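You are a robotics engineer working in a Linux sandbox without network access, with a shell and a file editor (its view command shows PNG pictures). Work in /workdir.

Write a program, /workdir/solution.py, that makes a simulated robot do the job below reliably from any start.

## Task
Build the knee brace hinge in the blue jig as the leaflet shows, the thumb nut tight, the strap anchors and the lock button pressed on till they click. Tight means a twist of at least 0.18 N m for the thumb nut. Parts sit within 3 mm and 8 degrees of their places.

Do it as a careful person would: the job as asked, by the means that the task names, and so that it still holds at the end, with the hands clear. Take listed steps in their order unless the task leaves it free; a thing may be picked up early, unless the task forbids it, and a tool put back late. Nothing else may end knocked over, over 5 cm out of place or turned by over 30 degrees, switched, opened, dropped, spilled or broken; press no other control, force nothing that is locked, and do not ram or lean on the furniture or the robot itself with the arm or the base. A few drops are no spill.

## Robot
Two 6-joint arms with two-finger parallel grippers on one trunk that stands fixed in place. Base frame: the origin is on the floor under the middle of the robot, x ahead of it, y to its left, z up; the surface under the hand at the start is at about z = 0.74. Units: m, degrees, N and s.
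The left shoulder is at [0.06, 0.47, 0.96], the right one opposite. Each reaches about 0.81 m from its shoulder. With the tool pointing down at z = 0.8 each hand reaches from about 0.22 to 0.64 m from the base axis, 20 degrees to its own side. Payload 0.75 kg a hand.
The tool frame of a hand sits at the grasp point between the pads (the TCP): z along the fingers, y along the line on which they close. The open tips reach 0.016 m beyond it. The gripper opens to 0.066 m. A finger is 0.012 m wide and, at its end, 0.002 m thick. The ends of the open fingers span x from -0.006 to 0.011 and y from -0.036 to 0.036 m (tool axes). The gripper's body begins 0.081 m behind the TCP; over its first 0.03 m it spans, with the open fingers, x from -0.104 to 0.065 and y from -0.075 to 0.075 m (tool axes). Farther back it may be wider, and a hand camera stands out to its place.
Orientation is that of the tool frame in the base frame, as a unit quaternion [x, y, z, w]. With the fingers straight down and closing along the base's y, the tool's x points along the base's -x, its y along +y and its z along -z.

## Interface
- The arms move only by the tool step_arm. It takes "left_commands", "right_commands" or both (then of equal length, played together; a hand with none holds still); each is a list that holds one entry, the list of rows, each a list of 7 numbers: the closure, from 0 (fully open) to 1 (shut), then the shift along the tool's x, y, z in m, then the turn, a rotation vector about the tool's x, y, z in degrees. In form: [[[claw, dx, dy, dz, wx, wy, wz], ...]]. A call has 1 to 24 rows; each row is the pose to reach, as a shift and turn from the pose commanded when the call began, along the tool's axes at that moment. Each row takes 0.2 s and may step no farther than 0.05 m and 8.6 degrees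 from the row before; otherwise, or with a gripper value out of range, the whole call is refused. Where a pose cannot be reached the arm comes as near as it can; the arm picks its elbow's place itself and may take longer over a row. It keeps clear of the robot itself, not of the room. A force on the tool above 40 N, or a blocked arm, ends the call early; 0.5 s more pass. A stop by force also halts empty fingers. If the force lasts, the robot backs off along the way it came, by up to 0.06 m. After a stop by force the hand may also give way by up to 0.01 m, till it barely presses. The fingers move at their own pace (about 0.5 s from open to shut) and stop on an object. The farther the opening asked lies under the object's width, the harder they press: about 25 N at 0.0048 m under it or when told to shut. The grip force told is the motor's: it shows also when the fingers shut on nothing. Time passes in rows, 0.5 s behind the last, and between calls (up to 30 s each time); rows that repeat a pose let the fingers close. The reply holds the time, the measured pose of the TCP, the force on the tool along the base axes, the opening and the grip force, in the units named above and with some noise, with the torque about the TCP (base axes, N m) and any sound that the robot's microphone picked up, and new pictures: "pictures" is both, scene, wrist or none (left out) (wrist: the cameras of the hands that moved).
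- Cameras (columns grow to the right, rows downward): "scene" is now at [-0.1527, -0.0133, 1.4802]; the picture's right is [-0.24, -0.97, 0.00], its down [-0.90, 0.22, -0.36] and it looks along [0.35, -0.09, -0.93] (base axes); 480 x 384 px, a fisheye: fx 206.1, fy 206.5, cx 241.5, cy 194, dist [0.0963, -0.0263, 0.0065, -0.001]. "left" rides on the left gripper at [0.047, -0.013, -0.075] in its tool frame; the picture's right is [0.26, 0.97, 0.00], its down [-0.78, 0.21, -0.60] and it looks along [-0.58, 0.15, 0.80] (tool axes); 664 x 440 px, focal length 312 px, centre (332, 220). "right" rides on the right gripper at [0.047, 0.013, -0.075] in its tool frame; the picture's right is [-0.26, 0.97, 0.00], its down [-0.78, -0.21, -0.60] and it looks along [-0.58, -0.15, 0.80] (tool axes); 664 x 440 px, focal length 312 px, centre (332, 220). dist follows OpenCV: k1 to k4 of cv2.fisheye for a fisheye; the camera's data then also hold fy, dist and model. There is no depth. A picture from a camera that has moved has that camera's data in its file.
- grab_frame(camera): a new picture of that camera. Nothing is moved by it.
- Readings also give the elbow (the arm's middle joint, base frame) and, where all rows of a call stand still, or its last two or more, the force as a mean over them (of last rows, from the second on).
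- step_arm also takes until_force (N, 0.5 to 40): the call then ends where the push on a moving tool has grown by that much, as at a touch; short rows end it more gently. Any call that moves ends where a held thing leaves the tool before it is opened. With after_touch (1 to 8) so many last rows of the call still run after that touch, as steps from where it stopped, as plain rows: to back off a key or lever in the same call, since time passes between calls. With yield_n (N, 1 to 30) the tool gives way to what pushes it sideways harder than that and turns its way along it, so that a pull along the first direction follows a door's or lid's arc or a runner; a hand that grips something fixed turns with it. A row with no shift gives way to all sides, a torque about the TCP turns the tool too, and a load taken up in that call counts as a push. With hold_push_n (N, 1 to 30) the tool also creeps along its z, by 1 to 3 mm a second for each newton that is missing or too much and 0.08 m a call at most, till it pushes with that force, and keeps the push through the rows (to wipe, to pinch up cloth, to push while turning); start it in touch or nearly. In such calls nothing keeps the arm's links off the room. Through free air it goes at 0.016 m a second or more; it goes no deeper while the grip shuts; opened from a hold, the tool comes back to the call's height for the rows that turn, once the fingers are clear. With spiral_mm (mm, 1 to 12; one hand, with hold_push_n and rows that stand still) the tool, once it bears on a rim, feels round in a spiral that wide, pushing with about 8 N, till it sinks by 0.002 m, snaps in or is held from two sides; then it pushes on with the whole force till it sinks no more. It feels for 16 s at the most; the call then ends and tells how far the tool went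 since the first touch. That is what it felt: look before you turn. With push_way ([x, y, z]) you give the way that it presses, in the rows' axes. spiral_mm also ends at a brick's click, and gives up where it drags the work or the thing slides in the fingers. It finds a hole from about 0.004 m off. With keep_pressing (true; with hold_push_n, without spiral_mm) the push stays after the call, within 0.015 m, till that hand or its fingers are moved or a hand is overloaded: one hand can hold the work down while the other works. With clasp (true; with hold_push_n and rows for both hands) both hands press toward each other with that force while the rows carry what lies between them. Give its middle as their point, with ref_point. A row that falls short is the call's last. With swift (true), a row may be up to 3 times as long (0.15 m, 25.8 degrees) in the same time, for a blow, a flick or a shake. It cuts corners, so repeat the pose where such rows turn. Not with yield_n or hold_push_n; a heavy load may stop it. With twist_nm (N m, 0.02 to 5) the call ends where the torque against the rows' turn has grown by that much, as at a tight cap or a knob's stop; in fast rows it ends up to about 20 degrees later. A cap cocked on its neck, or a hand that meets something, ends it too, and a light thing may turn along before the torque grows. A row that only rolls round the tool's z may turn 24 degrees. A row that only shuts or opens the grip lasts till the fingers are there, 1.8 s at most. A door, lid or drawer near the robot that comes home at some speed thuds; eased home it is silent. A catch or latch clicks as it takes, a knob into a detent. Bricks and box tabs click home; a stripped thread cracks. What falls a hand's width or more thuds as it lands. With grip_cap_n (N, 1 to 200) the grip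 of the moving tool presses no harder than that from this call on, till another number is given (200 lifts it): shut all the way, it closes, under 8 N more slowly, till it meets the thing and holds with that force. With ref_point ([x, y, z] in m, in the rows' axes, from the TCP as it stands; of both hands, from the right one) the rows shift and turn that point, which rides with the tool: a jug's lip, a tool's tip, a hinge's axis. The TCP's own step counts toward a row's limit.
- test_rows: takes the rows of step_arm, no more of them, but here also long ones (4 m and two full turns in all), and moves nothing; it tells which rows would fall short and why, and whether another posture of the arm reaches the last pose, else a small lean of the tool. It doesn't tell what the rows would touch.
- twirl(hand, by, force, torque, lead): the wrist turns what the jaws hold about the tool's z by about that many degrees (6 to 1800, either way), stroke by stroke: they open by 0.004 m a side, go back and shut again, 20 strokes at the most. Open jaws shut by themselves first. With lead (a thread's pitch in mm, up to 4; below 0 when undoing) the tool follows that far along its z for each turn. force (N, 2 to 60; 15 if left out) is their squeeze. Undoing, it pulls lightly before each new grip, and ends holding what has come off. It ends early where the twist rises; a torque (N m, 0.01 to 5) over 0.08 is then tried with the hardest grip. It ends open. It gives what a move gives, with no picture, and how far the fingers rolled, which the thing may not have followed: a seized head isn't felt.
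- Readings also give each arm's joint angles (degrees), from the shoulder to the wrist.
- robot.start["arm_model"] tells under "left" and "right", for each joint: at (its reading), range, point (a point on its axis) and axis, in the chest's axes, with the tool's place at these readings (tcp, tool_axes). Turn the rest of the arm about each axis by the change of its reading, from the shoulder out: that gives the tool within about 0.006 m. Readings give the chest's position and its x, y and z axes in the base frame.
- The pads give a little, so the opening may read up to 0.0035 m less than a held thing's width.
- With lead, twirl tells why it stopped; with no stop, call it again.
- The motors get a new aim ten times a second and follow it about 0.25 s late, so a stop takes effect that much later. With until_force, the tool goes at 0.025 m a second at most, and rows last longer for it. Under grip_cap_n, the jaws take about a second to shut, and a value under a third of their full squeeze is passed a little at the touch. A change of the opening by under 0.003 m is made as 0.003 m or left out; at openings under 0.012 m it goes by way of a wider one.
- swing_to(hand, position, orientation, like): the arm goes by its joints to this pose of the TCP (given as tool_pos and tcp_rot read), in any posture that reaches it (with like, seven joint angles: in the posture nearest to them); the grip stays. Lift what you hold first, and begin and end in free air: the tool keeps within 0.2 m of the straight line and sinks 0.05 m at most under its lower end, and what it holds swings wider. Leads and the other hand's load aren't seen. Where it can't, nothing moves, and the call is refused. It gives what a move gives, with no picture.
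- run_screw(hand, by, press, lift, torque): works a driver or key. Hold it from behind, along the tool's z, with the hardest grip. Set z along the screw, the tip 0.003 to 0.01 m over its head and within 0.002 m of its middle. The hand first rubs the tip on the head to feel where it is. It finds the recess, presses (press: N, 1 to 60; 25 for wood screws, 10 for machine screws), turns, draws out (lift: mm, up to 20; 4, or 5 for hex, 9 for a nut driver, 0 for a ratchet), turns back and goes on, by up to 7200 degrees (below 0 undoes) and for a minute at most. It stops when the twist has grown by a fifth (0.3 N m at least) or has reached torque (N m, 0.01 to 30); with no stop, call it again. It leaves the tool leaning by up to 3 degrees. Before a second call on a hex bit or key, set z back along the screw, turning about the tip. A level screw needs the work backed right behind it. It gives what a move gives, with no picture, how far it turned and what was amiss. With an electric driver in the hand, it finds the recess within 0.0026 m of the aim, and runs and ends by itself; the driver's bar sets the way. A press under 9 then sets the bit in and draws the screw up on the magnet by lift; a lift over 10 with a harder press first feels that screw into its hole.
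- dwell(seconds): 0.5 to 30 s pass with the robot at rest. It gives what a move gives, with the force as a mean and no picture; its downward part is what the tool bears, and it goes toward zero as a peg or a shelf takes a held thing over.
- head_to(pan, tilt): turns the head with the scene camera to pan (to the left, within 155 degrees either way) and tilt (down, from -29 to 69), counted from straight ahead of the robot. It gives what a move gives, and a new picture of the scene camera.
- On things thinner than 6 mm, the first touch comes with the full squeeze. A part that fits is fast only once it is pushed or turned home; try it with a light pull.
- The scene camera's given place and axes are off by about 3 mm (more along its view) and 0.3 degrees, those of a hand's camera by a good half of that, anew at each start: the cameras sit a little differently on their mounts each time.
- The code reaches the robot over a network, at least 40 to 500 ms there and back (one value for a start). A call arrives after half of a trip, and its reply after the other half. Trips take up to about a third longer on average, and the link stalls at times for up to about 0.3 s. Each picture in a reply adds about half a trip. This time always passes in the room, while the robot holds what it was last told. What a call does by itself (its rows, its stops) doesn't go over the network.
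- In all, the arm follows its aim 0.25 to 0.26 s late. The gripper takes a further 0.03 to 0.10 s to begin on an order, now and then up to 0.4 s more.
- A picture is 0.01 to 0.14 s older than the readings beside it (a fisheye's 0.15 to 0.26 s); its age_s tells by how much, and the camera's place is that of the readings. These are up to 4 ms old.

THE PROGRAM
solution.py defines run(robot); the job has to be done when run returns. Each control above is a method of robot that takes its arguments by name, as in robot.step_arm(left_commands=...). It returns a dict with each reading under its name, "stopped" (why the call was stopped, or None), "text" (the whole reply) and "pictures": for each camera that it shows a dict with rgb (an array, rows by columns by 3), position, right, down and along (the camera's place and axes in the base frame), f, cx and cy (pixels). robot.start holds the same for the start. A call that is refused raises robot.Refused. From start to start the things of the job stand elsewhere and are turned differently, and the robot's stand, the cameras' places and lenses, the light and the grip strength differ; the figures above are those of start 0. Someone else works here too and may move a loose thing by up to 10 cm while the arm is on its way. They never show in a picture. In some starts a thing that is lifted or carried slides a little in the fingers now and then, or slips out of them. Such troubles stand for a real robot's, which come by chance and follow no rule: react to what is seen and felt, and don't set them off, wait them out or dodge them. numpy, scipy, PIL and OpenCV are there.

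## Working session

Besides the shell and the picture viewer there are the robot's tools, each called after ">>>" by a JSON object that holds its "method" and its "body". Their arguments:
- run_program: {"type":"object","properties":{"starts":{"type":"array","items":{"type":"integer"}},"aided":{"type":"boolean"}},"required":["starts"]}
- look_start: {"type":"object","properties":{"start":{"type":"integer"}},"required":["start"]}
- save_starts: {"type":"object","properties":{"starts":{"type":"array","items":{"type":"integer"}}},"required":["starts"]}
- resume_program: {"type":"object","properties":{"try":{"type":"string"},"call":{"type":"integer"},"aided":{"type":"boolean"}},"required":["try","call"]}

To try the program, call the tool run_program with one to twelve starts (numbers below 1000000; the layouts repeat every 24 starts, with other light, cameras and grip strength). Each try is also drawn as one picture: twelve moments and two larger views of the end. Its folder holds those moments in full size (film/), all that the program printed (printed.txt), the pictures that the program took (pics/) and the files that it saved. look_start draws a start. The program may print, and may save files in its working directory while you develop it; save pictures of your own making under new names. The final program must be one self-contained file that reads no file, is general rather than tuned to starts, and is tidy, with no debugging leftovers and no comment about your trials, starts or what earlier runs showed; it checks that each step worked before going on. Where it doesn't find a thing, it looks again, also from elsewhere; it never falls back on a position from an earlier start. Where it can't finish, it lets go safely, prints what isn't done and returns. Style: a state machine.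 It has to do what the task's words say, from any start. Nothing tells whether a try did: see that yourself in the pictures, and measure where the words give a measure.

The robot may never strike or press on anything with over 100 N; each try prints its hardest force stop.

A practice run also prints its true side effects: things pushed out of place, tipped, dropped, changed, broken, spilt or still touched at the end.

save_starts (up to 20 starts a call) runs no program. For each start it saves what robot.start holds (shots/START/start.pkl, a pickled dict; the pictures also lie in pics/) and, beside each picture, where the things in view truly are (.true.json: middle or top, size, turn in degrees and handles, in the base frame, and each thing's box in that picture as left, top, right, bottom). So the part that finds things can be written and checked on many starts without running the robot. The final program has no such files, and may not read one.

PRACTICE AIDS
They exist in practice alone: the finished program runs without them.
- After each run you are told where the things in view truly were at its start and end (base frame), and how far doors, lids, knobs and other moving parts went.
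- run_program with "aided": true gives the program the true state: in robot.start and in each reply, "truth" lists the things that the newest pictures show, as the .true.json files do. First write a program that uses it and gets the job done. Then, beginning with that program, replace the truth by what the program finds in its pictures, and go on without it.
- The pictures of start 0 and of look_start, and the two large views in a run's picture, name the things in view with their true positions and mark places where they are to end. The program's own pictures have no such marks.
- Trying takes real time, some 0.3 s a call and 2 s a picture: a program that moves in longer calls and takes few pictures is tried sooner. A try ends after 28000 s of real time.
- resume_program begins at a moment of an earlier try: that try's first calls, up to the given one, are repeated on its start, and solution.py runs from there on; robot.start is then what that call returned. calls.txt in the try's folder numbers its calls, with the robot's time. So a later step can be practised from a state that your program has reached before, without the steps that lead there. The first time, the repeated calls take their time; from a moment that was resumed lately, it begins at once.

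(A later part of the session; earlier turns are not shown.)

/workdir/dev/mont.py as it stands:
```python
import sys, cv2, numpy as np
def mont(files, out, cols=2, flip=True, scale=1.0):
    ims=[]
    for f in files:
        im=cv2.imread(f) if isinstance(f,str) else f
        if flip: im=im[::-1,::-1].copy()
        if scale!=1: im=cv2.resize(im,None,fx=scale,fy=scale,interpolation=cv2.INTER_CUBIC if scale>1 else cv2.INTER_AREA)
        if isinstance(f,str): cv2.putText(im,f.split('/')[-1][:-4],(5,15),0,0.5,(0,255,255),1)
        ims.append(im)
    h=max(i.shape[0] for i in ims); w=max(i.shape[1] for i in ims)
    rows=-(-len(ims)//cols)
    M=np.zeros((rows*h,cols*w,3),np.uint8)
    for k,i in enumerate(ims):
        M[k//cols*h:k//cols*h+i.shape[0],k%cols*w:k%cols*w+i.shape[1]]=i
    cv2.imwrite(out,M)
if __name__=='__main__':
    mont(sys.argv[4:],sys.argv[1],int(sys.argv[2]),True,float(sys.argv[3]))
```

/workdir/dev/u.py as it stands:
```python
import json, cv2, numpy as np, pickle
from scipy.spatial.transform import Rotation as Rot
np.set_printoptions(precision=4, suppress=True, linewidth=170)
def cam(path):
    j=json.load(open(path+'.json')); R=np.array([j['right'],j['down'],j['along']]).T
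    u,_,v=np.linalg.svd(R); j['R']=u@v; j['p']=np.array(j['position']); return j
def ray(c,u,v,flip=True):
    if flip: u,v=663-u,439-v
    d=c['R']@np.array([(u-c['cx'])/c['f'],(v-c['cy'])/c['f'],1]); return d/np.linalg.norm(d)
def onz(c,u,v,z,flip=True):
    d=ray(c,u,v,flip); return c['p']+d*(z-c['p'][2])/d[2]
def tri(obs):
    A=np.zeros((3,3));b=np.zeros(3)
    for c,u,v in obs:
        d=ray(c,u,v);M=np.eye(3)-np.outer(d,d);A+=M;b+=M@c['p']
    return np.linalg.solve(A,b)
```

```bash
cd /workdir; cat src/g_scene.py src/h_plan.py
```

```text
# ---------------------------------------------------------------- keeping track of the table by sight

def level(shift, yaw):
    """Covariance for a thing that lies flat."""
    return spread(shift, 0.05 * DEG, yaw, 0.15 * MM)


LOOSE, LEANING = level(4 * MM, 8 * DEG), spread(4 * MM, 6 * DEG, 8 * DEG)
NEARLY_ROUND = ("hub", "plate")
PATTERNS = {name: Pattern(kind.solids) for name, kind in KINDS.items() if kind.grips}
Find = namedtuple("Find", "name place leans fit")


def has_room(relief, find):
    return relief.buried(find.name, find.place, 5 * MM if find.leans else 2 * MM) < 0.12


class Scene:
    def __init__(self, robot):
        self.belief = Belief()
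        self.arms = {hand: Arm(robot, self.belief, hand) for hand in HANDS}
        self.things = []
        self.jig = self.tray = None

    def add(self, name, parent, local, cov, play):
        self.things.append(Thing(self.belief, name, parent, local, cov, play))
        return self.things[-1]

    def calibrate(self, arm, shot):
        """Find how the camera sits on its mount from the outline of the fingers."""
        solids = [Solid(apply(place, solid.corners) / MM, solid.colour, solid.seen) for finger, place in arm.fingers() for solid in finger]
        wall = [([prism("table", oblong(3000, 3000), 500, 510, seen=False)], np.eye(4))]
        place, cov = self.belief.expect(arm.camera, arm.tool)
        fit = fit_thing(shot, solids, place, 2 * cov, wall)
        if fit.support > 0.35:
            self.belief.absorb(arm.camera, arm.tool, fit)
        return fit.support > 0.35

    def fit(self, arm, shot, solids, start, prior, thing=None, steady=False):
        """Fit solids in a shot amid all else. With steady, what stands on the table moves along with them."""
        view = inverse(arm.camera.world())
        hands = [(solids, view @ other.tool.world() @ place) for other in self.arms.values()
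                 for solids, place in other.fingers() + [(PALM, np.eye(4))] * (other is not arm)]
        rest = [other for other in self.things if other is not thing and not other.lost]
        hands += [(other.kind.solids, view @ other.world()) for other in rest if isinstance(other.parent, Tool)]
        standing = [(other.kind.solids, view @ other.world()) for other in rest if not isinstance(other.parent, Tool)]
        standing.append((TABLE, view @ pose([0.69, 0, TABLE_Z])))
        if not steady:
            return fit_thing(shot, solids, start, prior, hands + standing)
        back = inverse(view @ thing.world())
        return fit_thing(shot, solids, start, prior, hands, [(other, back @ place) for other, place in standing])

    def see_fixture(self, arm, shot, fixture):
        """Take the camera's pose from the jig or the tray."""
        place, cov = self.belief.expect(arm.camera, fixture)
        corners = apply(place, fixture.kind.solids[0].corners)
        if (shot.inside(shot.project(corners)) & (corners[:, 2] > 0.02)).sum() < 4:
            return False
        turning = both_halves(np.eye(3)) @ lever(place[:3, 3])
        prior = 2 * cov + turning @ spread(0.7 * MM, 0.3 * DEG) @ turning.T
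        fits = [self.fit(arm, shot, fixture.kind.solids, place, prior, fixture, True)]
        draws = np.random.default_rng(0).multivariate_normal(np.zeros(6), cov + turning @ spread(1 * MM, 0.5 * DEG) @ turning.T, 6)
        for draw in draws:
            if fits[-1].support > 0.6 or not fits[0].count or fits[0].support > 0.45 and np.trace(cov[3:, 3:]) < DEG ** 2:
                break
            fits.append(self.fit(arm, shot, fixture.kind.solids, nudge(place, draw), prior + cov, fixture, True))
        fit = max(fits, key=lambda f: f.support)
        LOG(f"  {arm.hand} {fixture.name} {fit.support:.2f} n{fit.count:.0f} tries {len(fits)}", shot, arm, fixture, fit)
        if fit.support < 0.42 or fit.count < 25:
            return False
        if self.belief.surprise(arm.camera, fixture, fit) > 25:
            arm.tool.forget(0.0)
            fixture.loosen(fixture.play)
        self.belief.absorb(arm.camera, fixture, fit)
        return True

    def see(self, arm, shot, thing, least=0.5):
        """Update a part's pose. Tells whether it is about where it was believed to be."""
        place, cov = self.belief.expect(arm.camera, thing)
        axes = both_halves(arm.camera.world()[:3, :3].T @ thing.outer()[:3, :3])
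        play = axes @ thing.play @ axes.T
        fit = self.fit(arm, shot, thing.kind.solids, place, 2 * cov + 0.02 * play, thing)
        if fit.support < 0.75:
            wide = self.fit(arm, shot, thing.kind.solids, place, 2 * cov + play, thing)
            fit = wide if wide.count > 1.1 * fit.count and wide.support > fit.support else fit
        if thing.name in NEARLY_ROUND and thing.parent is None:
            fit = self.best_turn(arm, shot, thing.kind, fit, 2 * cov + play, thing)
        LOG(f"  {arm.hand} {thing.name} {fit.support:.2f} n{fit.count:.0f}", shot, arm, thing, fit)
        if fit.support < least or fit.count < 8:
            return False
        if self.belief.surprise(arm.camera, thing, fit) > 20:
            thing.loosen(thing.play + np.diag([0, 0, 0, 0, 0, yaw_of(inverse(place) @ fit.place) ** 2]))
        self.belief.absorb(arm.camera, thing, fit)
        return True

    def best_turn(self, arm, shot, kind, fit, prior, thing=None):
        """A thing that is nearly round may fit better when turned."""
        turned = [self.fit(arm, shot, kind.solids, fit.place @ yawed(angle * DEG), prior, thing) for angle in range(18, 360, 18)]
        best = max(turned, key=lambda other: other.support)
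        return best if best.support > fit.support + 0.02 else fit

    def photograph(self, arm):
        shot = arm.shot()
        shot.anchored = any([self.see_fixture(arm, shot, fixture) for fixture in (self.jig, self.tray)])
        return shot

    def look(self, arm, *things):
        shot = self.photograph(arm)
        return [self.see(arm, shot, thing) for thing in things]

    def hidden(self, arm, shot):
        """For every second pixel, whether the camera's own fingers are in the way."""
        mask = np.zeros(shot.image[::2, ::2].shape[:2], np.uint8)
        fingers = [(solids, inverse(arm.camera.local) @ place) for solids, place in arm.fingers()]
        for piece in Sketch(shot, fingers).pieces:
            fill_hull(mask, piece[3] / 2, 1)
        return grown(mask, 3) > 0

    def spots(self, arm, shot, name, fallen):
        """Where the centre of such a part seems to lie, as (score, pose). A fallen one may lie on other things."""
        camera, places = arm.camera.world(), grid((0.3, 0.9), (-0.64, 0.64), 0.004, TABLE_Z)
        places[:, 2] = Relief(self.standing()).heights(places, 0)
        seen = apply(inverse(camera), places)
        taken = Relief([thing for thing in self.standing() if thing.name == name or not fallen]).heights(places, 5) > TABLE_Z + MM
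        places = places[shot.inside(shot.project(seen)) & (seen[:, 2] > 0.03) & (np.linalg.norm(seen, axis=1) < 0.5) & ~taken]
        yaws = np.arange(-84, 85, 12) if name in BAR_CUFFS else np.arange(0, KINDS[name].period or 1, 12)
        return spot(shot, camera, self.hidden(arm, shot), PATTERNS[name], places, yaws * DEG)

    def make_out(self, arm, shot, name, centre, fallen):
        """How a part lies about this centre, flat or leaning on something; or None."""
        kind, offset, camera, relief = KINDS[name], PATTERNS[name].centre, arm.camera.world(), Relief(self.standing())
        view, place, finds = inverse(camera), centre @ pose(-offset), []
        axes = both_halves(view[:3, :3]) @ lever(-place[:3, :3] @ offset)
        uneven = np.ptp(relief.heights(apply(place, UNDERSIDES[name]), 3)) > MM
        for leans in (False, True) if fallen and uneven else (False,):
            prior = axes @ (spread(5 * MM, 0.7 * DEG, 8 * DEG, 1.5 * MM) + leans * LEANING) @ axes.T
            fit = self.fit(arm, shot, kind.solids, view @ (relief.resting(name, place) if leans else place), prior)
            if name in NEARLY_ROUND and fit.support > 0.5:
                fit = self.best_turn(arm, shot, kind, fit, prior)
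            seen = camera @ fit.place
            find = Find(name, seen if leans else pose([*seen[:2, 3], place[2, 3]], rot_z(yaw_of(seen))), leans, fit)
            LOG(f"  ? {name} {find.place[:3, 3].round(3)} yaw {yaw_of(seen) / DEG:.0f} leans {leans} support {fit.support:.2f} n{fit.count:.0f} room {has_room(relief, find)}" if fit.support > 0.5 else None)
            if fit.support > 0.6 and has_room(relief, find):
                finds.append(find)
        return max(finds, key=lambda find: find.fit.count * (find.fit.support - 0.1 * find.leans), default=None)

    def discover(self, arm, shot, names, fallen):
        """Parts of these names that lie in plain view, best first."""
        hidden, finds = self.hidden(arm, shot), []
        for name in names:
            for score, centre in self.spots(arm, shot, name, fallen):
                if find := self.make_out(arm, shot, name, centre, fallen):
                    outline = shot.project(apply(find.fit.place, np.vstack([solid.corners for solid in KINDS[name].solids])))
                    cells = np.clip(outline / 2, 0, np.array(hidden.shape[::-1]) - 1).astype(int)
                    plain = np.mean(shot.inside(outline) & ~hidden[cells[:, 1], cells[:, 0]])
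                    LOG(f"    score {score:.2f} plain {plain:.2f}")
                    if plain > (0.7 if find.fit.support > 0.9 else 0.8):
                        finds.append((find.fit.support + 0.3 * score, find))
        return [find for _, find in sorted(finds, key=lambda entry: -entry[0])]

    def take_stock(self, arm, shot, wanted, fallen=False):
        """Add to the known things those of the wanted names (a list, with repeats) that this shot shows."""
        wanted = list(wanted)
        for thing in self.things:
            if thing.lost and thing.name in wanted and self.see(arm, shot, thing, 0.65):
                thing.lost = False
                wanted.remove(thing.name)
        for find in self.discover(arm, shot, set(wanted), fallen):
            if find.name in wanted and has_room(Relief(self.standing()), find):
                wanted.remove(find.name)
                thing = self.add(find.name, None, find.place, level(0.02, 10 * DEG) + find.leans * LEANING, LEANING if find.leans else LOOSE)
                self.belief.absorb(arm.camera, thing, find.fit)
                LOG(f"  + {find.name} {thing.world()[:3, 3].round(3)} {yaw_of(thing.world()) / DEG:.0f} leans {find.leans} {tilt_of(thing.world()) / DEG:.0f}", shot, arm, thing, find.fit)

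    def standing(self, *but):
        return [thing for thing in self.things if not (thing.lost or thing in but or isinstance(thing.parent, Tool))]


def grid(xs, ys, step, z):
    return np.array([(x, y, z) for x in np.arange(*xs, step) for y in np.arange(*ys, step)])


# ---------------------------------------------------------------- choosing grips

GRIP_POINT = np.array([3.9, 0, 11]) * MM
FINGER_SKIN = {side: np.vstack([solid.skin(spacing * MM) for solid, spacing in zip(FINGERS[side], (2, 6, 10))]) for side in (1, -1)}
BODY_SKIN = np.vstack([solid.skin(15 * MM) for solid in PALM + LENS])
LET_GO, NUT_OPENING, PRESS_OPENING = 3 * MM, 48 * MM, 13 * MM


def hand_skin(opening):
    return np.vstack([BODY_SKIN] + [FINGER_SKIN[side] + [0, side * opening / 2, 0] for side in (1, -1)])


class Relief:
    """The heights of all that stands on the table, a cell for each mm."""

    CORNER, SIZE, UNIT = np.array([0.2, -0.75]), np.array([800, 1500]), 0.5 * MM

    def __init__(self, things):
        self.maps = {0: np.zeros(self.SIZE[::-1], np.uint8)}
        pieces = [apply(thing.world(), solid.corners) for thing in things for solid in thing.kind.solids]
        for corners in sorted(pieces, key=lambda corners: corners[:, 2].max()):
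            height = int(np.clip((corners[:, 2].max() - TABLE_Z) / self.UNIT + 0.5, 0, 255))
            fill_hull(self.maps[0], (corners[:, :2] - self.CORNER) / MM, height)

    def heights(self, points, margin):
        """The top of all that is within margin mm of each point, seen from above."""
        if margin not in self.maps:
            self.maps[margin] = grown(self.maps[0], margin)
        x, y = np.clip(np.rint((points[:, :2] - self.CORNER) / MM), 0, self.SIZE - 1).astype(int).T
        return TABLE_Z + self.maps[margin][y, x] * self.UNIT

    def rise(self, points, margin):
        return (self.heights(points, margin) - points[:, 2]).max()

    def buried(self, name, place, depth):
        """The share of a part's underside that would be deeper than this inside other things."""
        under = apply(place, UNDERSIDES[name])
        return np.mean(self.heights(under, 0) - under[:, 2] > depth)

    def resting(self, name, place):
        """How a part comes to lie when let go here: on the plane that clears everything and is lowest under its middle."""
        under = apply(place, UNDERSIDES[name])
        middle = under.mean(0)
        rows = np.c_[np.ones(len(under)), (under - middle)[:, :2]]
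        height, along_x, along_y = linprog([1, 0, 0], -rows, -self.heights(under, 0), bounds=[(0, 2), (-0.7, 0.7), (-0.7, 0.7)]).x
        return pose([*middle[:2], height], turn(np.arctan([along_y, -along_x, 0]))) @ shifted(place, -middle)


def within_reach(arm, tool):
    q = arm.tool.joints(tool) / DEG
    return (q > JOINT_LOW - 3).all() and (q < JOINT_HIGH + 0.3).all()


def posture_cost(arm, tool, depth=0.0):
    """How awkward it is for an arm to come to this pose, the last depth of the way straight down; infinite if it can't.

    An elbow that has to bend on that last way sticks at first, which takes the hand out of line.
    """
    postures = []
    for up, back in ((0, 0), (depth / 2, 0), (depth, 0), (depth + 0.025, 0), (depth + 0.05, 0.035)):
        postures.append((joints_for(arm.hand, backed(tool, up, back)) - arm.tool.errors[:6]) / DEG)
        if (postures[-1] < JOINT_LOW).any() or (postures[-1] > JOINT_HIGH).any():
            return np.inf
    _, lift, elbow, roll, bend, spin = np.transpose(postures)
    near_limits = np.square(np.maximum(0, [(lift - 75) / 3.5, (42 - elbow) / 9, (28 - bend) / 6])).sum(0)
    return np.mean(near_limits + (roll / 90) ** 2 + (spin / 90) ** 2) + 4 * (elbow[:3].max() - elbow[2])


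def alike(place, kind):
    """The poses in which a thing of this kind looks as it does at place."""
    return [place @ yawed(angle * DEG) for angle in range(0, 360, kind.period or 8)]


def best_pick(arm, relief, places, hold, width):
    """Of the poses that stand for the part, the one to take it by: (cost, pose, opening)."""
    best = (np.inf, None, None)
    for place in places:
        cost = posture_cost(arm, place @ hold)
        for room in (6, 3.5) if cost < best[0] else ():
            opening = min(FULL_OPENING, width + 2 * room * MM)
            points = apply(place @ hold, hand_skin(opening))
            if relief.rise(points, 1) < 0:
                near = sum(np.clip(relief.rise(points, margin) / MM + 1, 0, 4) for margin in (3, 5)) / 2
                best = min(best, (cost + near + (6 - room) / 2, place, opening), key=lambda option: option[0])
    return best


def best_seat(arm, relief, seats, hold, width, step):
    """Of the poses that stand for the seat, the one to set the part in: (cost, pose, height at which to let go)."""
    best = (np.inf, None, None)
    for seat in seats:
        cost = posture_cost(arm, seat @ hold, step.gate * MM)
        if cost < best[0]:
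            points = apply(seat @ hold, np.vstack([hand_skin(width), hand_skin(min(FULL_OPENING, width + 2 * LET_GO))]))
            drop = max(0.0, relief.rise(points, 2) + 1 * MM)
            if drop <= step.fall * MM:
                best = min(best, (cost + drop / 0.003 + (drop / 0.008) ** 2, seat, drop), key=lambda option: option[0])
    return best


# hold: the tool's pose in the part's frame. start, seat: the part's pose at both ends.
# skew: by how much the closing fingers turn the part. deeper: how much farther down the fingertips feel for the ground.
Plan = namedtuple("Plan", "cost arm hold width start skew deeper opening seat drop")


def grips_of(kind):
    """A part's grips as (grip, deeper). A thin one that lies on the ground is taken by the very ends of the fingers."""
    ends = [((way, x, y, 7.6, width), 2.5 * MM) for way, x, y, z, width in kind.grips if z < 7.6]
    return [(grip, 0.0) for grip in kind.grips] + ends


def hold_of(grip, tilt):
    return pose(np.array(grip[1:4]) * MM, leaning(grip[0] * DEG, tilt * DEG)) @ pose(-GRIP_POINT)


def plan_move(arms, relief, kind, start, seat, step, skews=(0,)):
    """The best way for one of these arms to take a part from start to the seat of a step; or None."""
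    best, least = None, np.inf
    starts, seats = alike(start, kind), alike(seat, kind)
    for (grip, deeper), arm, tilt, skew in itertools.product(grips_of(kind), arms, range(7, 56, 4), skews):
        hold, width = hold_of(grip, tilt), grip[4]
        cost = max(tilt, 15) / 12 + norm(np.subtract(grip, kind.grips[0])[1:]) / 18 + abs(skew) / 3 + 20 * bool(deeper)
        if cost >= least:
            continue
        seat_cost, seat, drop = best_seat(arm, relief, seats, hold, width * MM, step)
        if cost + seat_cost < least:
            pick_cost, start, opening = best_pick(arm, relief, starts, yawed(skew * DEG) @ hold, (width + abs(skew) / 2) * MM)
            if cost + seat_cost + pick_cost < least:
                least = cost + seat_cost + pick_cost
                best = Plan(least, arm, hold, width * MM, start, skew * DEG, deeper, opening, seat, drop)
    return best


def plan_relay(arms, relief, kind, start, seat, step, spots):
    """The first half of the best way by one of these spots, where the part is set down and taken anew; or None."""
    best = (np.inf, None)
    outline = np.vstack([solid.skin(5 * MM) for solid in kind.solids])
    for spot, angle in itertools.product(spots, range(0, kind.period or 1, 15)):
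        spot = spot @ yawed(angle * DEG)
        second = relief.rise(apply(spot, outline), 6) < 1 * MM and plan_move(arms, relief, kind, spot, seat, step)
        first = second and second.cost < best[0] and plan_move(arms, relief, kind, start, spot, step._replace(gate=0, fall=3), (0, -10, 10, -20, 20))
        if first and first.cost + second.cost < best[0]:
            best = (first.cost + second.cost, first)
    return best[1]


def sweep(arm, relief, tool, centre, sense, opening):
    """How far a hand can swivel about the upright through centre, to the left (sense 1) or to the right (-1)."""
    skin = hand_skin(opening)
    for steps in range(14):
        turned = swivelled(tool, centre, sense * steps * 4 * DEG)
        if posture_cost(arm, turned) > 3.5 or relief.rise(apply(turned, skin), 1) > 0:
            break
    return (steps - 1) * 4 * DEG


# hold: the tool's pose at the beginning of a stroke, from the nut's middle along the base's axes.
Stroke = namedtuple("Stroke", "arm hold angle")


def plan_stroke(arms, relief, nut):
    """The longest stroke by which one of these arms can turn the nut at this pose."""
    strokes = []
    for arm, tilt in itertools.product(arms, range(30, 56, 5)):
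        centre = nut[:3, 3]
        tool = pose(centre + [0, 0, 20 * MM], leaning(heading_to(arm.hand, centre), tilt * DEG)) @ pose(-GRIP_POINT)
        left, right = (sweep(arm, relief, tool, centre, sense, NUT_OPENING) for sense in (1, -1))
        strokes.append(Stroke(arm, shifted(swivelled(tool, centre, left), -centre), left + right))
    return max(strokes, key=lambda stroke: stroke.angle)


# The lowest corners of the fingertips when the hand leans.
TIP_CORNER = np.array([8.8, 0, 16]) * MM
Press = namedtuple("Press", "cost arm hold")
Drag = namedtuple("Drag", "cost arm hold shift")


def plan_press(arms, relief, place):
    """How to set the fingertips on a part at this pose, on both sides of its hole; or None."""
    presses = []
    for arm, way, tilt in itertools.product(arms, range(0, 360, 15), range(15, 56, 4)):
        hold = pose([0, 0, 15 * MM], leaning(way * DEG, tilt * DEG)) @ pose(-TIP_CORNER)
        cost = posture_cost(arm, place @ hold) + tilt / 12
        if cost < np.inf and relief.rise(apply(raised(place, -2 * MM) @ hold, hand_skin(PRESS_OPENING)), 4) < 0:
            presses.append(Press(cost, arm, hold))
    return min(presses, key=lambda press: press.cost, default=None)


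def easy_to_take(arms, relief, kind, place):
    return any(best_pick(arm, relief, alike(place, kind), hold_of(grip, tilt), grip[4] * MM)[0] < 7
               for (grip, _), arm, tilt in itertools.product(grips_of(kind), arms, (19, 35, 51)))


def plan_drag(arms, relief, part):
    """How to slide a part the shortest way, with the fingertips on its top, to where it is easy to take; or None."""
    start, own, skin = part.world(), Relief([part]), hand_skin(0)
    under = apply(start, UNDERSIDES[part.name])
    middle, jammed = under.mean(0), max(0.02, relief.buried(part.name, start, 2 * MM))
    ends = [rot_z(yaw_of(start)) @ [x * s, y * t, 0] * MM for x in (0, 12, 25, 45) for y in (0, 20, 45, 80, 120, 160) for s, t in SIGNS]
    for end in sorted(np.unique(ends, axis=0), key=norm)[1:]:
        shifts, way, drags = np.linspace(0, end, 8), end / norm(end), []
        if (any(relief.buried(part.name, shifted(start, shift), 2 * MM) > jammed for shift in shifts)
                or not easy_to_take(arms, relief, part.kind, shifted(start, end))):
            continue
        ahead = (under - middle) @ way
        for share, arm, swivel, tilt in itertools.product((0, 0.4, 0.74), arms, range(-60, 61, 15), range(15, 60, 4)):
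            spot = under[np.abs(ahead - share * ahead.max()) < 3 * MM].mean(0)
            spot[2] = own.heights(spot[None], 0)[0]
            tool = pose(spot, leaning(heading_to(arm.hand, spot) + swivel * DEG, tilt * DEG)) @ pose(-TIP_CORNER)
            cost = posture_cost(arm, tool) + posture_cost(arm, shifted(tool, end)) - 3 * share
            topples = 0.55 * (spot - middle)[2] + 1.5 * MM > (1 - share) * ahead.max()
            points = apply(raised(tool, 1 * MM), skin)
            if cost < np.inf and not topples and own.rise(points, 3) < 0 and all(relief.rise(points + shift, 3) < 0 for shift in shifts):
                drags.append(Drag(cost, arm, inverse(start) @ tool, end + 3 * MM * way))
        if drags:
            return min(drags, key=lambda drag: drag.cost)
    return None


# ---------------------------------------------------------------- the leaflet

# A part's seat (mm): x and y in the frame of the part of step `on` (None: the jig), and z over the table.
# gate: how high above its seat it first meets a pin or a hole. within: how well it has to be in line there.
# short: how far short of that to aim, since a soft arm slides away from the robot on what it touches.
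# askew: by how many degrees the part may lean and still go on.
# fall: from how far above its seat it may be left to slide down. home: how much lower it is then screwed or pressed.
Step = namedtuple("Step", "name on x y z gate within short askew fall home", defaults=[0])
HUB, THIGH_BAR, CALF_BAR, PLATE = 5, 7, 9, 11
STEPS = [Step("cuff", None, 0, y, top, 9, 0.9, 0.3, 2, 4) for y, top in NESTS] + [
    Step("pad", None, 0, 0, 12.2, 16.3, 0.9, 0, 2, 11),
    Step("hub", None, 0, 0, 22.2, 33.4, 0.8, 0, 2, 3),
    Step("washer", HUB, 0, 0, 28, 40, 0.55, 1.2, 8, 16),
    Step("thigh bar", HUB, 0, 0, 31, 37, 0.55, 0.4, 2, 8),
    Step("washer", HUB, 0, 0, 35, 33, 0.55, 1.2, 8, 16),
    Step("calf bar", HUB, 0, 0, 38, 30, 0.55, 1.2, 2, 8),
    Step("washer", HUB, 0, 0, 42, 26, 0.55, 1.2, 8, 16),
    Step("plate", HUB, 0, 0, 45, 23, 0.55, 0, 2, 6),
    Step("green pin", PLATE, *PIN_HOLES["green pin"], 28.1, 25, 0.5, 0.2, 2, 12),
    Step("red pin", PLATE, *PIN_HOLES["red pin"], 28.1, 25, 0.5, 0.2, 2, 12),
    Step("nut", HUB, 0, 0, 60.3, 7.7, 0.5, 0.6, 2, 2, 7.3),
    Step("button", THIGH_BAR, 0, 55, 33, 7, 0.7, 0.5, 2, 2, 2),
] + [Step("anchor", k, 0, 0, top + 14, 8, 0.7, 0.7, 2, 2, 2) for k, (_, top) in enumerate(NESTS)]
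BAR_CUFFS = {"thigh bar": (0, 1), "calf bar": (2, 3)}
```

```bash
cd /workdir; sed -n 1,80p dev/fake.py; cat dev/z_dev.py; cat dev/x_force.py
```

```text
"""fake.py start [chance of a stop] : dry run of the state logic on an ideal robot, without pictures"""
exec(open('/workdir/dev/lib.py').read())
exec(open('/workdir/dev/z_dev.py').read().replace("def run(robot)","def dev_run(robot)"))
s=int(sys.argv[1]); P=float(sys.argv[2]) if len(sys.argv)>2 else 0; rng=np.random.default_rng(s)
FX=pickle.load(open('/workdir/dev/fixtures.pkl','rb'))
NM={'padded cuff':'cuff','round knee pad':'pad','hinge hub':'hub','thumb nut':'nut','lock button':'button','strap anchor':'anchor'}
class Ideal:
    class Refused(Exception): pass
    def __init__(s,start):
        s.start=start; s.t=0; s.state={k:v for k,v in start.items() if k.startswith(('left','right'))}; s.cmd={}; s.turned=0
        s.q={h:joints_for(h,pose(start[h+'_tool_pos'],Rotation.from_quat(start[h+'_tcp_rot']).as_matrix())) for h in HANDS}
    def settle(s,h):
        qc=joints_for(h,s.cmd[h]); v=Slack(h); c=qc+v.terms(qc,np.zeros(6))@v.values; band=(v.terms(qc,-np.ones(6))-v.terms(qc,np.zeros(6)))@v.values
        s.q[h]=np.clip(s.q[h],c-band,c+band); q=s.q[h]/DEG
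        if q[4]<8 or abs(q[3])>172 or abs(q[5])>172 or q[1]>81.5 or q[2]<12: say(f'!!!! posture {h} {q.round()}')
    def reply(s,**k):
        for h in HANDS:
            T=forward(h,s.q[h])[0]; s.state.update({h+'_tool_pos':T[:3,3].tolist(),h+'_tcp_rot':Rotation.from_matrix(T[:3,:3]).as_quat().tolist(),h+'_joint angles':np.insert((s.q[h]-JOINT_ZERO)/DEG,2,0).tolist()})
        return dict(s.state,t=s.t,text=k.get('text',''),stopped=k.get('stopped'),pictures={})
    def swing_to(s,hand,position,orientation,like):
        s.cmd[hand]=pose(position,Rotation.from_quat(orientation).as_matrix()); s.settle(hand); return s.reply()
    def step_arm(s,**kw):
        h='left' if 'left_commands' in kw else 'right'; rows=np.array(kw[h+'_commands'][0]); base=s.cmd[h]; assert 1<=len(rows)<=24
        prev=np.eye(4)
        for r in rows:
            T=pose(r[1:4],turn(r[4:]*DEG)); g=gap(T,prev); assert norm(g[:3])<=.05 and norm(g[3:])<=8.6*DEG and 0<=r[0]<=1; prev=T
            s.cmd[h]=base@T; s.settle(h)
        if 'hold_push_n' in kw:
            s.cmd[h]=s.cmd[h]@pose(np.array(kw['push_way'])*(creep_length(len(rows)) if kw['hold_push_n']<10 else .002)); s.settle(h)
        s.t+=.5+.2*len(rows); op=(1-rows[-1,0])*FULL_OPENING
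        if rows[-1,0]==1: op=s.state[h+'_opening'] if s.state[h+'_opening']==0 else .035 if job.state in('screw',) else job.plan.width-.001
        s.state[h+'_opening']=op; s.state[h+'_ft_torque']=[0,0,0]; s.state[h+'_force']=[0,0,0]
        if job.state=='screw' and rows[-1,0]==1:
            if job.height()>-.0072: job.part.local=raised(job.part.local,-.0003)
            else: s.state[h+'_ft_torque']=[0,0,.6]
        if rng.random()<P:
            s.cmd[h]=forward(h,s.q[h])[0]
            if rng.random()<.5 and rows[-1,0]==1: s.state[h+'_opening']=0.
            return s.reply(stopped='fake stop')
        return s.reply(text='click' if kw.get('hold_push_n',0)>10 else '')
def look(sc,arm,*things): return [True]*len(things)
def stock(sc,arm,shot,wanted,floor=0):
    for t in sc.things: t.lost=False
class Sh: anchored=True
Scene.look=look; Scene.photograph=lambda *a:Sh(); Scene.take_stock=stock
os.makedirs('/tmp/fk',exist_ok=True); d=pickle.load(open(f'/workdir/shots/{s}/start.pkl','rb')); T=truth(s); os.chdir('/tmp/fk'); DEV['tmax']=1e9
job=Job(Recorder(Ideal(d))); sc=job.scene; c=np.eye(6)*1e-6
_LOG=LOG
def LOG(text,job=None,state=None,**k):
    if job is not None: job.state=state.__name__; say(f'== {state.__name__} step {len(job.placed)}')
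    else: _LOG(text,**k)
job.state='start'
for h,a in job.arms.items(): a.swing(resting_pose(h))
sc.jig=sc.add('jig',None,FX[s][0],c,c); sc.tray=sc.add('tray',None,FX[s][1],c,c)
for n,*at in TRAY_PLACES: sc.add(n,sc.tray,pose(np.array(at)*MM),c,c)
for t in T:
    if t['name'] in NM:
        Q=pose([*t['centre'][:2],.74],rot_z((t['yaw']+90)*DEG)); sc.add(NM[t['name']],None,Q@pose([-.0075*(t['name']=='hinge hub'),0,0]),c,c)
for k,n in enumerate(job.missing()): sc.add(n,None,pose([.56+.07*(k//2),.53*(-1 if n in('nut','button') or k%2 else 1),.74]),c,c)
job.run(job.survey); print('t',DEV['t'],'calls',DEV['n'],'upsets',job.upsets)


# ======== DEV ONLY
import pickle, io, os, time, traceback
DEV = dict(calls=[], n=0, shot=None, im=None, t=0.0, cpu=time.process_time(), out=None)
np.set_printoptions(suppress=True, linewidth=200)

def say(text):
    if DEV['out'] is None: DEV['out'] = open('log.txt', 'w')
    DEV['out'].write(f"[{DEV['n']:3d} {DEV['t']:6.1f}] {text}\n"); DEV['out'].flush()

class Recorder:
    def __init__(s, robot): s.robot = robot; s.start = robot.start; s.Refused = robot.Refused
    def __getattr__(s, name):
        def call(**kw):
            reply = getattr(s.robot, name)(**kw); DEV['n'] += 1; DEV['t'] = reply.get('t', DEV['t'])
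            if reply.get('truth'): DEV['truth'] = reply['truth']
            slim = dict(reply); slim['pictures'] = {c: {k: v for k, v in p.items() if k != 'rgb'} for c, p in reply.get('pictures', {}).items()}
            DEV['calls'].append((DEV['n'], name, kw, slim))
            extra = [l for l in reply['text'].split('\n') if l and not l.startswith(('t:', 'left', 'right', 'chest', 'head pan', 'truth', 'pictures', 'stops so far')) and name != 'grab_frame']
            if extra or reply.get('stopped'): say(f"    ! {name} {reply.get('stopped')} {extra}"[:400])
            return reply
        return call

class Pk(pickle.Pickler):
    def persistent_id(s, o):
        if isinstance(o, Recorder): return 'robot'
        if isinstance(o, type) and globals().get(o.__name__) is o: return 'class:' + o.__name__
        if type(o).__name__ == 'Kind': return next(('kind:' + n for n, k in KINDS.items() if k is o), None)
    def reducer_override(s, o):
        if not isinstance(o, type) and globals().get(type(o).__name__) is type(o) and not isinstance(o, tuple):
            return object.__new__(type(o)).__reduce_ex__(1)[:2] + (o.__dict__,)
        if isinstance(o, tuple) and hasattr(o, '_fields'): return type(o), tuple(o)
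        return NotImplemented

def load_snapshot(path, robot):
    class Up(pickle.Unpickler):
        def persistent_load(s, i):
            if i == 'class:Plan': return lambda *a: Plan(*a) if len(a) == len(Plan._fields) else Plan(*a[:6], 0.0, *a[6:])
            return robot if i == 'robot' else KINDS[i[5:]] if i.startswith('kind:') else globals()[i[6:]]
    return Up(open(path, 'rb')).load()

def flush_overlay():
    if DEV['im'] is not None: cv2.imwrite(f"ov/{DEV['imn']:03d}.jpg", DEV['im'][::-1, ::-1], [1, 88]); DEV['im'] = None

def LOG(text, shot=None, arm=None, thing=None, fit=None, job=None, state=None, goal=None, point=None):
    if text is None: return
    if job is not None:
        flush_overlay(); os.makedirs('snap', exist_ok=True)
        with open(f"snap/{DEV['n']:03d}_{state.__name__}.pkl", 'wb') as f: Pk(f).dump((job, state.__name__, DEV['n']))
        if state.__name__ == 'next_step': pickle.dump(DEV['calls'], open('calls.pkl', 'wb'))
        say(f"== {state.__name__} step {len(job.placed)} cpu {time.process_time() - DEV['cpu']:.0f} at {time.strftime('%H:%M:%S')}")
        if len(job.placed) >= DEV.get('stop', 99) or DEV['t'] > DEV.get('tmax', 2300): raise StopIteration
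        return
    if goal is not None:
        p = GRIP_POINT if point is None else point; T = arm.tool.world(); way = -goal[:2, 0] / norm(goal[:2, 0]); R = np.array([[*way, 0], [-way[1], way[0], 0], [0, 0, 1]])
        text = f"  {text}: miss {(R @ (apply(T, p) - apply(goal, p)) / MM).round(1)} {(R @ gap(T, goal)[3:] / DEG).round(1)} F {(R @ arm.reply[arm.hand + '_force']).round(0)} open {arm.opening / MM:.1f}"
    if shot is not None:
        os.makedirs('ov', exist_ok=True)
        if shot is not DEV['shot']:
            flush_overlay(); DEV.update(shot=shot, imn=DEV['n'], im=np.clip(shot.image[..., ::-1] * 215, 0, 255).astype(np.uint8).copy())
        if DEV['im'] is not None:
            th = [(thing.kind.solids, fit.place)] + [(s, inverse(arm.camera.local) @ p) for s, p in arm.fingers()] + [([prism('table', oblong(3000, 3000), 900, 910, False)], np.eye(4))]
            e = Sketch(shot, th).edges(5); col = (0, 200, 0) if thing.name in ('jig', 'tray') else (0, 0, 255)
            for p in shot.project(apply(fit.place, e.point)): cv2.circle(DEV['im'], tuple(np.rint(p * 16).astype(int).tolist()), 8, col, -1, cv2.LINE_AA, 4)
        place, cov = thing.belief.expect(arm.camera, thing); Rw = arm.camera.world()[:3, :3]
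        text += f" d {(both_halves(Rw) @ gap(fit.place, place) / ([MM] * 3 + [DEG] * 3)).round(1)} s {thing.belief.surprise(arm.camera, thing, fit):.0f}"
        T = DEV.get('truth'); T = T.get('things', T) if isinstance(T, dict) else T
        if T and thing.name not in ('jig', 'tray'):
            W = arm.camera.world() @ fit.place; near = [t for t in T if thing.name.split()[0] in t['name'] and norm(np.subtract(t['centre'], W[:3, 3])) < 0.13]
            if near:
                t = min(near, key=lambda t: norm(np.subtract(t['centre'], W[:3, 3])))
                text += f" | seen {(W[:3, 3] / MM).round(1)} true {t['centre'][:2]} foot {t['foot_top_z'][0]} yaw {t['yaw']} tilt {t['tilt']}"
    say(text)

def run(robot):
    robot = Recorder(robot); DEV.update(CONFIG)
    try:
        if DEV.get('snap') and robot.start['t'] > 5:
            job, state, DEV['n'] = load_snapshot(DEV['snap'], robot); state = getattr(job, DEV.get('state', state))
        else:
            job = Job(robot); state = job.start
        job.run(state)
    except StopIteration: pass
    except Exception:
        say(traceback.format_exc()); print(traceback.format_exc()[-600:])
    flush_overlay(); pickle.dump(DEV['calls'], open('calls.pkl', 'wb'))
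    print('placed', len(job.placed), 't', DEV['t'], 'calls', DEV['n'], 'cpu', round(time.process_time() - DEV['cpu']))

FORCED = {7: ([0.3582, 0.2156, 1.0399], {6: 'peg', 8: 'flat', 12: 'peg'}), 9: ([0.3049, 0.1802, 1.0873], {7: 'peg', 10: 'flat', 11: 'peg'})}
_place = Job.place
def place(self):
    for at, todo in FORCED.values():
        if norm(np.subtract(self.robot.start['left_tool_pos'], at)) < 0.0006 and len(self.placed) in todo:
            how = todo.pop(len(self.placed)); say('FORCED ' + how)
            self.stopover = self.origin if how == 'peg' else pose((self.scene.tray.world() @ TRAY_SPOTS[0])[:3, 3], self.origin[:3, :3])
            return self.set_down
    return _place(self)
Job.place = place
```

```bash
cd /workdir; cat dev/rp.py; cat dev/t_scene.py; ls runs | tail -14; ls runs/027_start10 runs/027_start10/snap | head -40
```

```text
"""offline replay helpers"""
exec(open('/workdir/dev/lib.py').read())
exec(open('/workdir/dev/z_dev.py').read().replace("def run(robot)","def dev_run(robot)"))
def rundir(r): return glob.glob(f'/workdir/runs/{r}*')[0]
def calls_of(r):
    d=rundir(r); C=pickle.load(open(d+'/calls.pkl','rb')); pics=[f for f in sorted(glob.glob(d+'/pics/*.png'),key=lambda f:int(os.path.basename(f).split('_')[0])) if not os.path.basename(f).startswith('000')]
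    need=[p for n,name,kw,rep in C for p in rep['pictures'].values()]
    for p,f in zip(need,pics[len(pics)-len(need):] if C[0][0]>1 else pics): p['file']=f
    return C
def withrgb(rep):
    rep=dict(rep); rep['pictures']={c:dict(p,rgb=cv2.imread(p['file'])[...,::-1].copy()) for c,p in rep['pictures'].items()}; return rep
class Replay:
    class Refused(Exception): pass
    def __init__(s,r,after=0):
        s.C=[c for c in calls_of(r) if c[0]>after]; s.start=None
    def __getattr__(s,name):
        def call(**kw):
            while s.C:
                n,nm,k,rep=s.C.pop(0)
                if nm==name and k.keys()==kw.keys() and k.get('camera')==kw.get('camera'): DEV['n']=n-1; return withrgb(rep)
            raise StopIteration
        return call
def snaps(r): return sorted(glob.glob(rundir(r)+'/snap/*.pkl'),key=os.path.getmtime)
def replay(r,snap,stop=99,out='/tmp/rp'):
    """snap: file name prefix such as 003_survey"""
    os.makedirs(out,exist_ok=True); f=[f for f in snaps(r) if os.path.basename(f).startswith(snap)][0]; os.chdir(out)
    rob=Recorder(Replay(r,int(os.path.basename(f).split('_')[0]))); job,state,DEV['n']=load_snapshot(f,rob); DEV.update(stop=stop,out=None,calls=[])
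    try: job.run(getattr(job,state))
    except StopIteration: pass
    flush_overlay(); return job
if __name__=='__main__':
    os.system('rm -rf /tmp/rp'); replay(sys.argv[1],sys.argv[2],int(sys.argv[3]) if len(sys.argv)>3 else 99); print(open('/tmp/rp/log.txt').read())
from lib import *
res={}
for s in range(20):
    d=pickle.load(open(f'shots/{s}/start.pkl','rb')); p=d['pictures']['scene']; out=''; t0=time.time(); res[s]=[]
    for n,tint in (('jig',1),('tray',-1)):
        T=find_board(p,KINDS[n].solids[0],tint); res[s].append(T)
        if T is None: out+=' none'; continue
        out+=f' {n} ({T[0,3]:.3f} {T[1,3]:.3f} {yaw_of(T)/DEG:.1f})'
    pl=[t for t in truth(s) if t['name']=='green stop pin'][0]
    print(s,out,None if T is None else np.r_[(apply(T,[-.0285,-.0808,0])-pl['centre'])[:2]*1000,yaw_of(T)/DEG-pl['yaw']-90].round(1),round(time.time()-t0,1))
pickle.dump(res,open('dev/fixtures.pkl','wb'))
026_start8
026_start9
027_start10
027_start11
027_start12
027_start13
027_start14
027_start15
027_start16
027_start17
027_start18
027_start19
027_start7
027_start9
runs/027_start10:
calls.pkl
calls.txt
film
film.png
log.txt
ov
pics
printed.txt
snap
solution.py

runs/027_start10/snap:
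000_start.pkl
003_survey.pkl
023_choose.pkl
023_pick.pkl
035_place.pkl
050_release.pkl
052_check.pkl
054_choose.pkl
054_next_step.pkl
054_pick.pkl
064_place.pkl
074_release.pkl
076_check.pkl
078_choose.pkl
078_next_step.pkl
078_pick.pkl
089_place.pkl
101_release.pkl
103_check.pkl
105_choose.pkl
105_next_step.pkl
105_pick.pkl
115_place.pkl
123_release.pkl
125_check.pkl
127_choose.pkl
127_next_step.pkl
```

```bash
cd /workdir; cat dev/lib.py | head -30; (time python3 dev/fake.py 2) 2>&1 | tail -6; grep -c . /tmp/fk/log.txt; grep '!!!!' /tmp/fk/log.txt | head -3; (time python3 dev/fake.py 14 0.02) 2>&1 | tail -7
```

```text
import sys,glob,os,time; sys.path.insert(0,'/workdir/dev')
from u import *
from mont import mont
VERB=[0]; IMS=[]
def overlay(shot,sc,arm,thing,fit,scale=1):
    im=cv2.resize(np.clip(shot.image[...,::-1]*215,0,255).astype(np.uint8),None,fx=scale,fy=scale,interpolation=cv2.INTER_CUBIC)
    th=[(thing.kind.solids,fit.place)]+[(s,inverse(arm.camera.local)@p) for s,p in arm.fingers()]+[([prism('table',oblong(3000,3000),900,910,False)],np.eye(4))]
    e=Sketch(shot,th).edges(3)
    for p in shot.project(apply(fit.place,e.point)): cv2.circle(im,tuple(np.rint(((p+.5)*scale-.5)*16).astype(int)),10,(0,0,255),-1,cv2.LINE_AA,4)
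    return im
def LOG(text,shot=None,arm=None,thing=None,fit=None):
    if VERB[0] and text: print(text)
    if VERB[0]>1 and shot is not None: IMS.append(overlay(shot,None,arm,thing,fit))
for f in sorted(glob.glob('/workdir/src/[a-y]_*.py')): exec(compile(open(f).read(),f,'exec'))
class Fake:
    def __init__(s,start): s.start=start
def truth(s):
    out=[]
    for f in glob.glob(f'/workdir/shots/{s}/pics/*.true.json'):
        for t in json.load(open(f))['things']:
            if not any(t['name']==o['name'] and norm(np.subtract(t['centre'],o['centre']))<.005 for o in out): out.append(t)
    return out
The hinge is built.
t 823.799999999999 calls 434 upsets 0

real	0m16.654s
user	0m18.343s
sys	0m0.228s
504
The hinge is built.
t 942.2999999999988 calls 511 upsets 12

real	0m19.053s
user	0m20.844s
sys	0m0.198s
```

```bash
cd /workdir; for s in 10 11 12 13 14 15 16 17 18 19 7 9; do echo -n "$s: "; grep -m1 'missing' runs/027_start$s/log.txt; done; sed -n 1,60p runs/027_start10/log.txt | cut -c1-150
```

```text
10: [ 23   49.0] missing []
11: [ 17   38.5] missing []
12: [ 11   22.8] missing []
13: [ 17   34.5] missing []
14: [ 17   39.3] missing []
15: [ 17   40.2] missing []
16: [ 11   21.9] missing []
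17: [ 17   35.2] missing []
18: [ 21   40.0] missing []
19: [ 23   47.7] missing []
7: [ 21   40.0] missing []
9: [ 11   21.2] missing []
[  0    0.0] == start step 0 cpu 0 at 09:04:57
[  3    5.0] == survey step 0 cpu 1 at 09:05:08
[  5    9.3]   right jig 0.86 n400 tries 1 d [ 7.   7.7  6.6  1.8  0.3 -0. ] s 2
[  5    9.3]   right tray 0.95 n54 tries 1 d [ 1.6  2.2 -0.4  0.1 -0.1 -1.2] s 1
[  7   13.4]   right jig 0.82 n19 tries 1 d [-1.4  0.3 -2.1 -0.1  0.2  0.1] s 0
[  7   13.4]   right tray 0.89 n17 tries 1 d [-3.2 -0.3 -1.6 -0.1  0.   0.2] s 1
[  7   13.4]   ? anchor [ 0.704 -0.312] score 0.92 support 0.39 n10 plain 1.00
[  7   13.4]   ? anchor [ 0.564 -0.352] score 0.87 support 0.96 n50 plain 1.00
[  7   13.4]   ? anchor [ 0.524 -0.3  ] score 0.78 support 0.96 n55 plain 1.00
[  7   13.4]   ? anchor [ 0.368 -0.616] score 0.66 support 0.16 n11 plain 0.87
[  7   13.4]   ? anchor [ 0.472 -0.604] score 0.66 support 0.45 n26 plain 0.90
[  7   13.4]   ? button [ 0.62 -0.28] score 0.83 support 0.89 n25 plain 1.00
[  7   13.4]   ? button [ 0.588 -0.28 ] score 0.36 support 0.10 n3 plain 1.00
[  7   13.4]   ? cuff [ 0.42  -0.424] score 0.92 support 0.98 n105 plain 1.00
[  7   13.4]   ? cuff [ 0.468 -0.616] score 0.70 support 0.37 n33 plain 0.89
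[  7   13.4]   ? cuff [ 0.424 -0.3  ] score 0.62 support 0.97 n64 plain 0.51
[  7   13.4]   ? cuff [ 0.396 -0.42 ] score 0.62 support 0.14 n14 plain 1.00
[  7   13.4]   ? cuff [ 0.4   -0.312] score 0.59 support 0.13 n11 plain 0.94
[  7   13.4]   ? nut [ 0.692 -0.316] score 0.96 support 0.93 n25 plain 1.00
[  7   13.4]   ? nut [ 0.556 -0.356] score 0.75 support 0.42 n14 plain 1.00
[  7   13.4]   ? nut [ 0.368 -0.62 ] score 0.70 support 0.16 n8 plain 1.00
[  7   13.4]   ? nut [ 0.52 -0.3 ] score 0.69 support 0.27 n10 plain 1.00
[  7   13.4]   ? nut [ 0.668 -0.316] score 0.66 support 0.90 n26 plain 1.00
[  7   13.4]   ? hub [ 0.712 -0.308] score 0.69 support 0.26 n12 plain 1.00
[  7   13.4]   ? hub [ 0.372 -0.624] score 0.68 support 0.22 n13 plain 0.60
[  7   13.4]   ? hub [ 0.564 -0.352] score 0.57 support 0.19 n10 plain 1.00
[  7   13.4]   ? hub [ 0.524 -0.296] score 0.56 support 0.21 n12 plain 1.00
[  7   13.4]   ? hub [ 0.456 -0.624] score 0.54 support 0.18 n10 plain 1.00
[  7   13.4]   + cuff [ 0.423 -0.426  0.74 ] -1 d [-0.4  0.1  1.   0.   0.7 -0.1] s 1 | seen [ 422.3 -425.8  741. ] true [0.426, -0.423] foot 0.74 yaw
[  7   13.4]   + anchor [ 0.567 -0.352  0.74 ] -0 d [-0.7 -0.1  0.7  0.   0.   0. ] s 0
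[  7   13.4]   + nut [ 0.697 -0.314  0.74 ] 25 d [-3.1 -0.7  2.2 -0.  -0.2 -0.5] s 0 | seen [ 693.7 -314.3  742.2] true [0.698, -0.312] foot 0.74 yaw 
[  7   13.4]   + anchor [ 0.529 -0.296  0.74 ] 0 d [-0.4 -0.2  0.5  0.2 -0.1 -0. ] s 0
[  7   13.4]   + button [ 0.624 -0.279  0.74 ] 165 d [-2.2 -0.8  2.   0.1 -0.3  0.1] s 0 | seen [ 621.5 -279.6  742. ] true [0.626, -0.276] foot 0.74 
[  9   19.0]   left jig 0.85 n322 tries 1 d [ 1.4  0.6  0.4 -0.3  0.2 -0.8] s 1
[  9   19.0]   left tray 0.97 n76 tries 1 d [-0.3  0.1 -0.2 -0.1  0.1 -0.1] s 1
[ 11   23.0]   left jig 0.82 n46 tries 1 d [-0.1 -0.7  0.3 -0.1  0.  -0.1] s 0
[ 11   23.0]   left tray 0.93 n27 tries 1 d [ 0.8 -0.5  0.6 -0.1  0.   0.2] s 1
[ 11   23.0]   ? pad [0.668 0.324] score 0.96 support 0.94 n31 plain 1.00
[ 11   23.0]   ? pad [0.692 0.328] score 0.36 support 0.89 n16 plain 1.00
[ 11   23.0]   ? pad [0.644 0.328] score 0.34 support 0.94 n31 plain 1.00
[ 11   23.0]   ? anchor [0.648 0.412] score 0.96 support 0.94 n32 plain 1.00
[ 11   23.0]   ? anchor [0.572 0.328] score 0.92 support 0.96 n47 plain 1.00
[ 11   23.0]   ? anchor [0.732 0.32 ] score 0.71 support 0.20 n7 plain 1.00
[ 11   23.0]   ? anchor [0.624 0.412] score 0.65 support 0.94 n34 plain 1.00
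[ 11   23.0]   ? anchor [0.548 0.332] score 0.56 support 0.16 n9 plain 1.00
[ 11   23.0]   ? hub [0.648 0.416] score 0.67 support 0.24 n11 plain 1.00
[ 11   23.0]   ? hub [0.576 0.328] score 0.65 support 0.14 n7 plain 1.00
[ 11   23.0]   ? hub [0.672 0.416] score 0.41 support 0.05 n2 plain 1.00
[ 11   23.0]   ? hub [0.596 0.312] score 0.39 support 0.12 n6 plain 1.00
[ 11   23.0]   ? hub [0.624 0.408] score 0.36 support 0.14 n7 plain 1.00
[ 11   23.0]   ? cuff [0.42  0.336] score 0.92 support 0.98 n84 plain 0.97
[ 11   23.0]   ? cuff [0.436 0.428] score 0.87 support 0.98 n98 plain 1.00
[ 11   23.0]   ? cuff [0.396 0.336] score 0.65 support 0.12 n12 plain 1.00
[ 11   23.0]   ? cuff [0.412 0.428] score 0.64 support 0.10 n9 plain 1.00
[ 11   23.0]   ? cuff [0.408 0.316] score 0.57 support 0.17 n14 plain 0.87
[ 11   23.0]   + cuff [0.423 0.333 0.74 ] 9 d [-0.1  0.1  0.1  0.2  0.4 -0.1] s 0 | seen [422.9 333.2 740.1] true [0.422, 0.336] foot 0.74 yaw -80.0 t
[ 11   23.0]   + cuff [0.438 0.429 0.74 ] 8 d [-0.6 -0.2  1.3 -0.   0.8  0.1] s 1 | seen [437.7 428.8 741.3] true [0.437, 0.431] foot 0.74 yaw -81.0 t
[ 11   23.0]   + anchor [0.574 0.326 0.74 ] 2 d [ 0.1 -0.  -0.1 -0.   0.1 -0. ] s 0 | seen [574.2 325.8 739.9] true [0.573, 0.329] foot 0.74 yaw -88.0
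[ 11   23.0]   + anchor [0.648 0.412 0.74 ] 24 d [-0.3 -0.   0.3 -0.   0.1 -0. ] s 0 | seen [647.5 411.5 740.3] true [0.646, 0.415] foot 0.74 yaw -66.
[ 11   23.0]   + pad [0.672 0.32  0.74 ] 1 d [-1.2  0.3  0.9  0.2  0.3 -0.9] s 0 | seen [670.7 320.1 740.9] true [0.67, 0.324] foot 0.74 yaw -73.0 til
```

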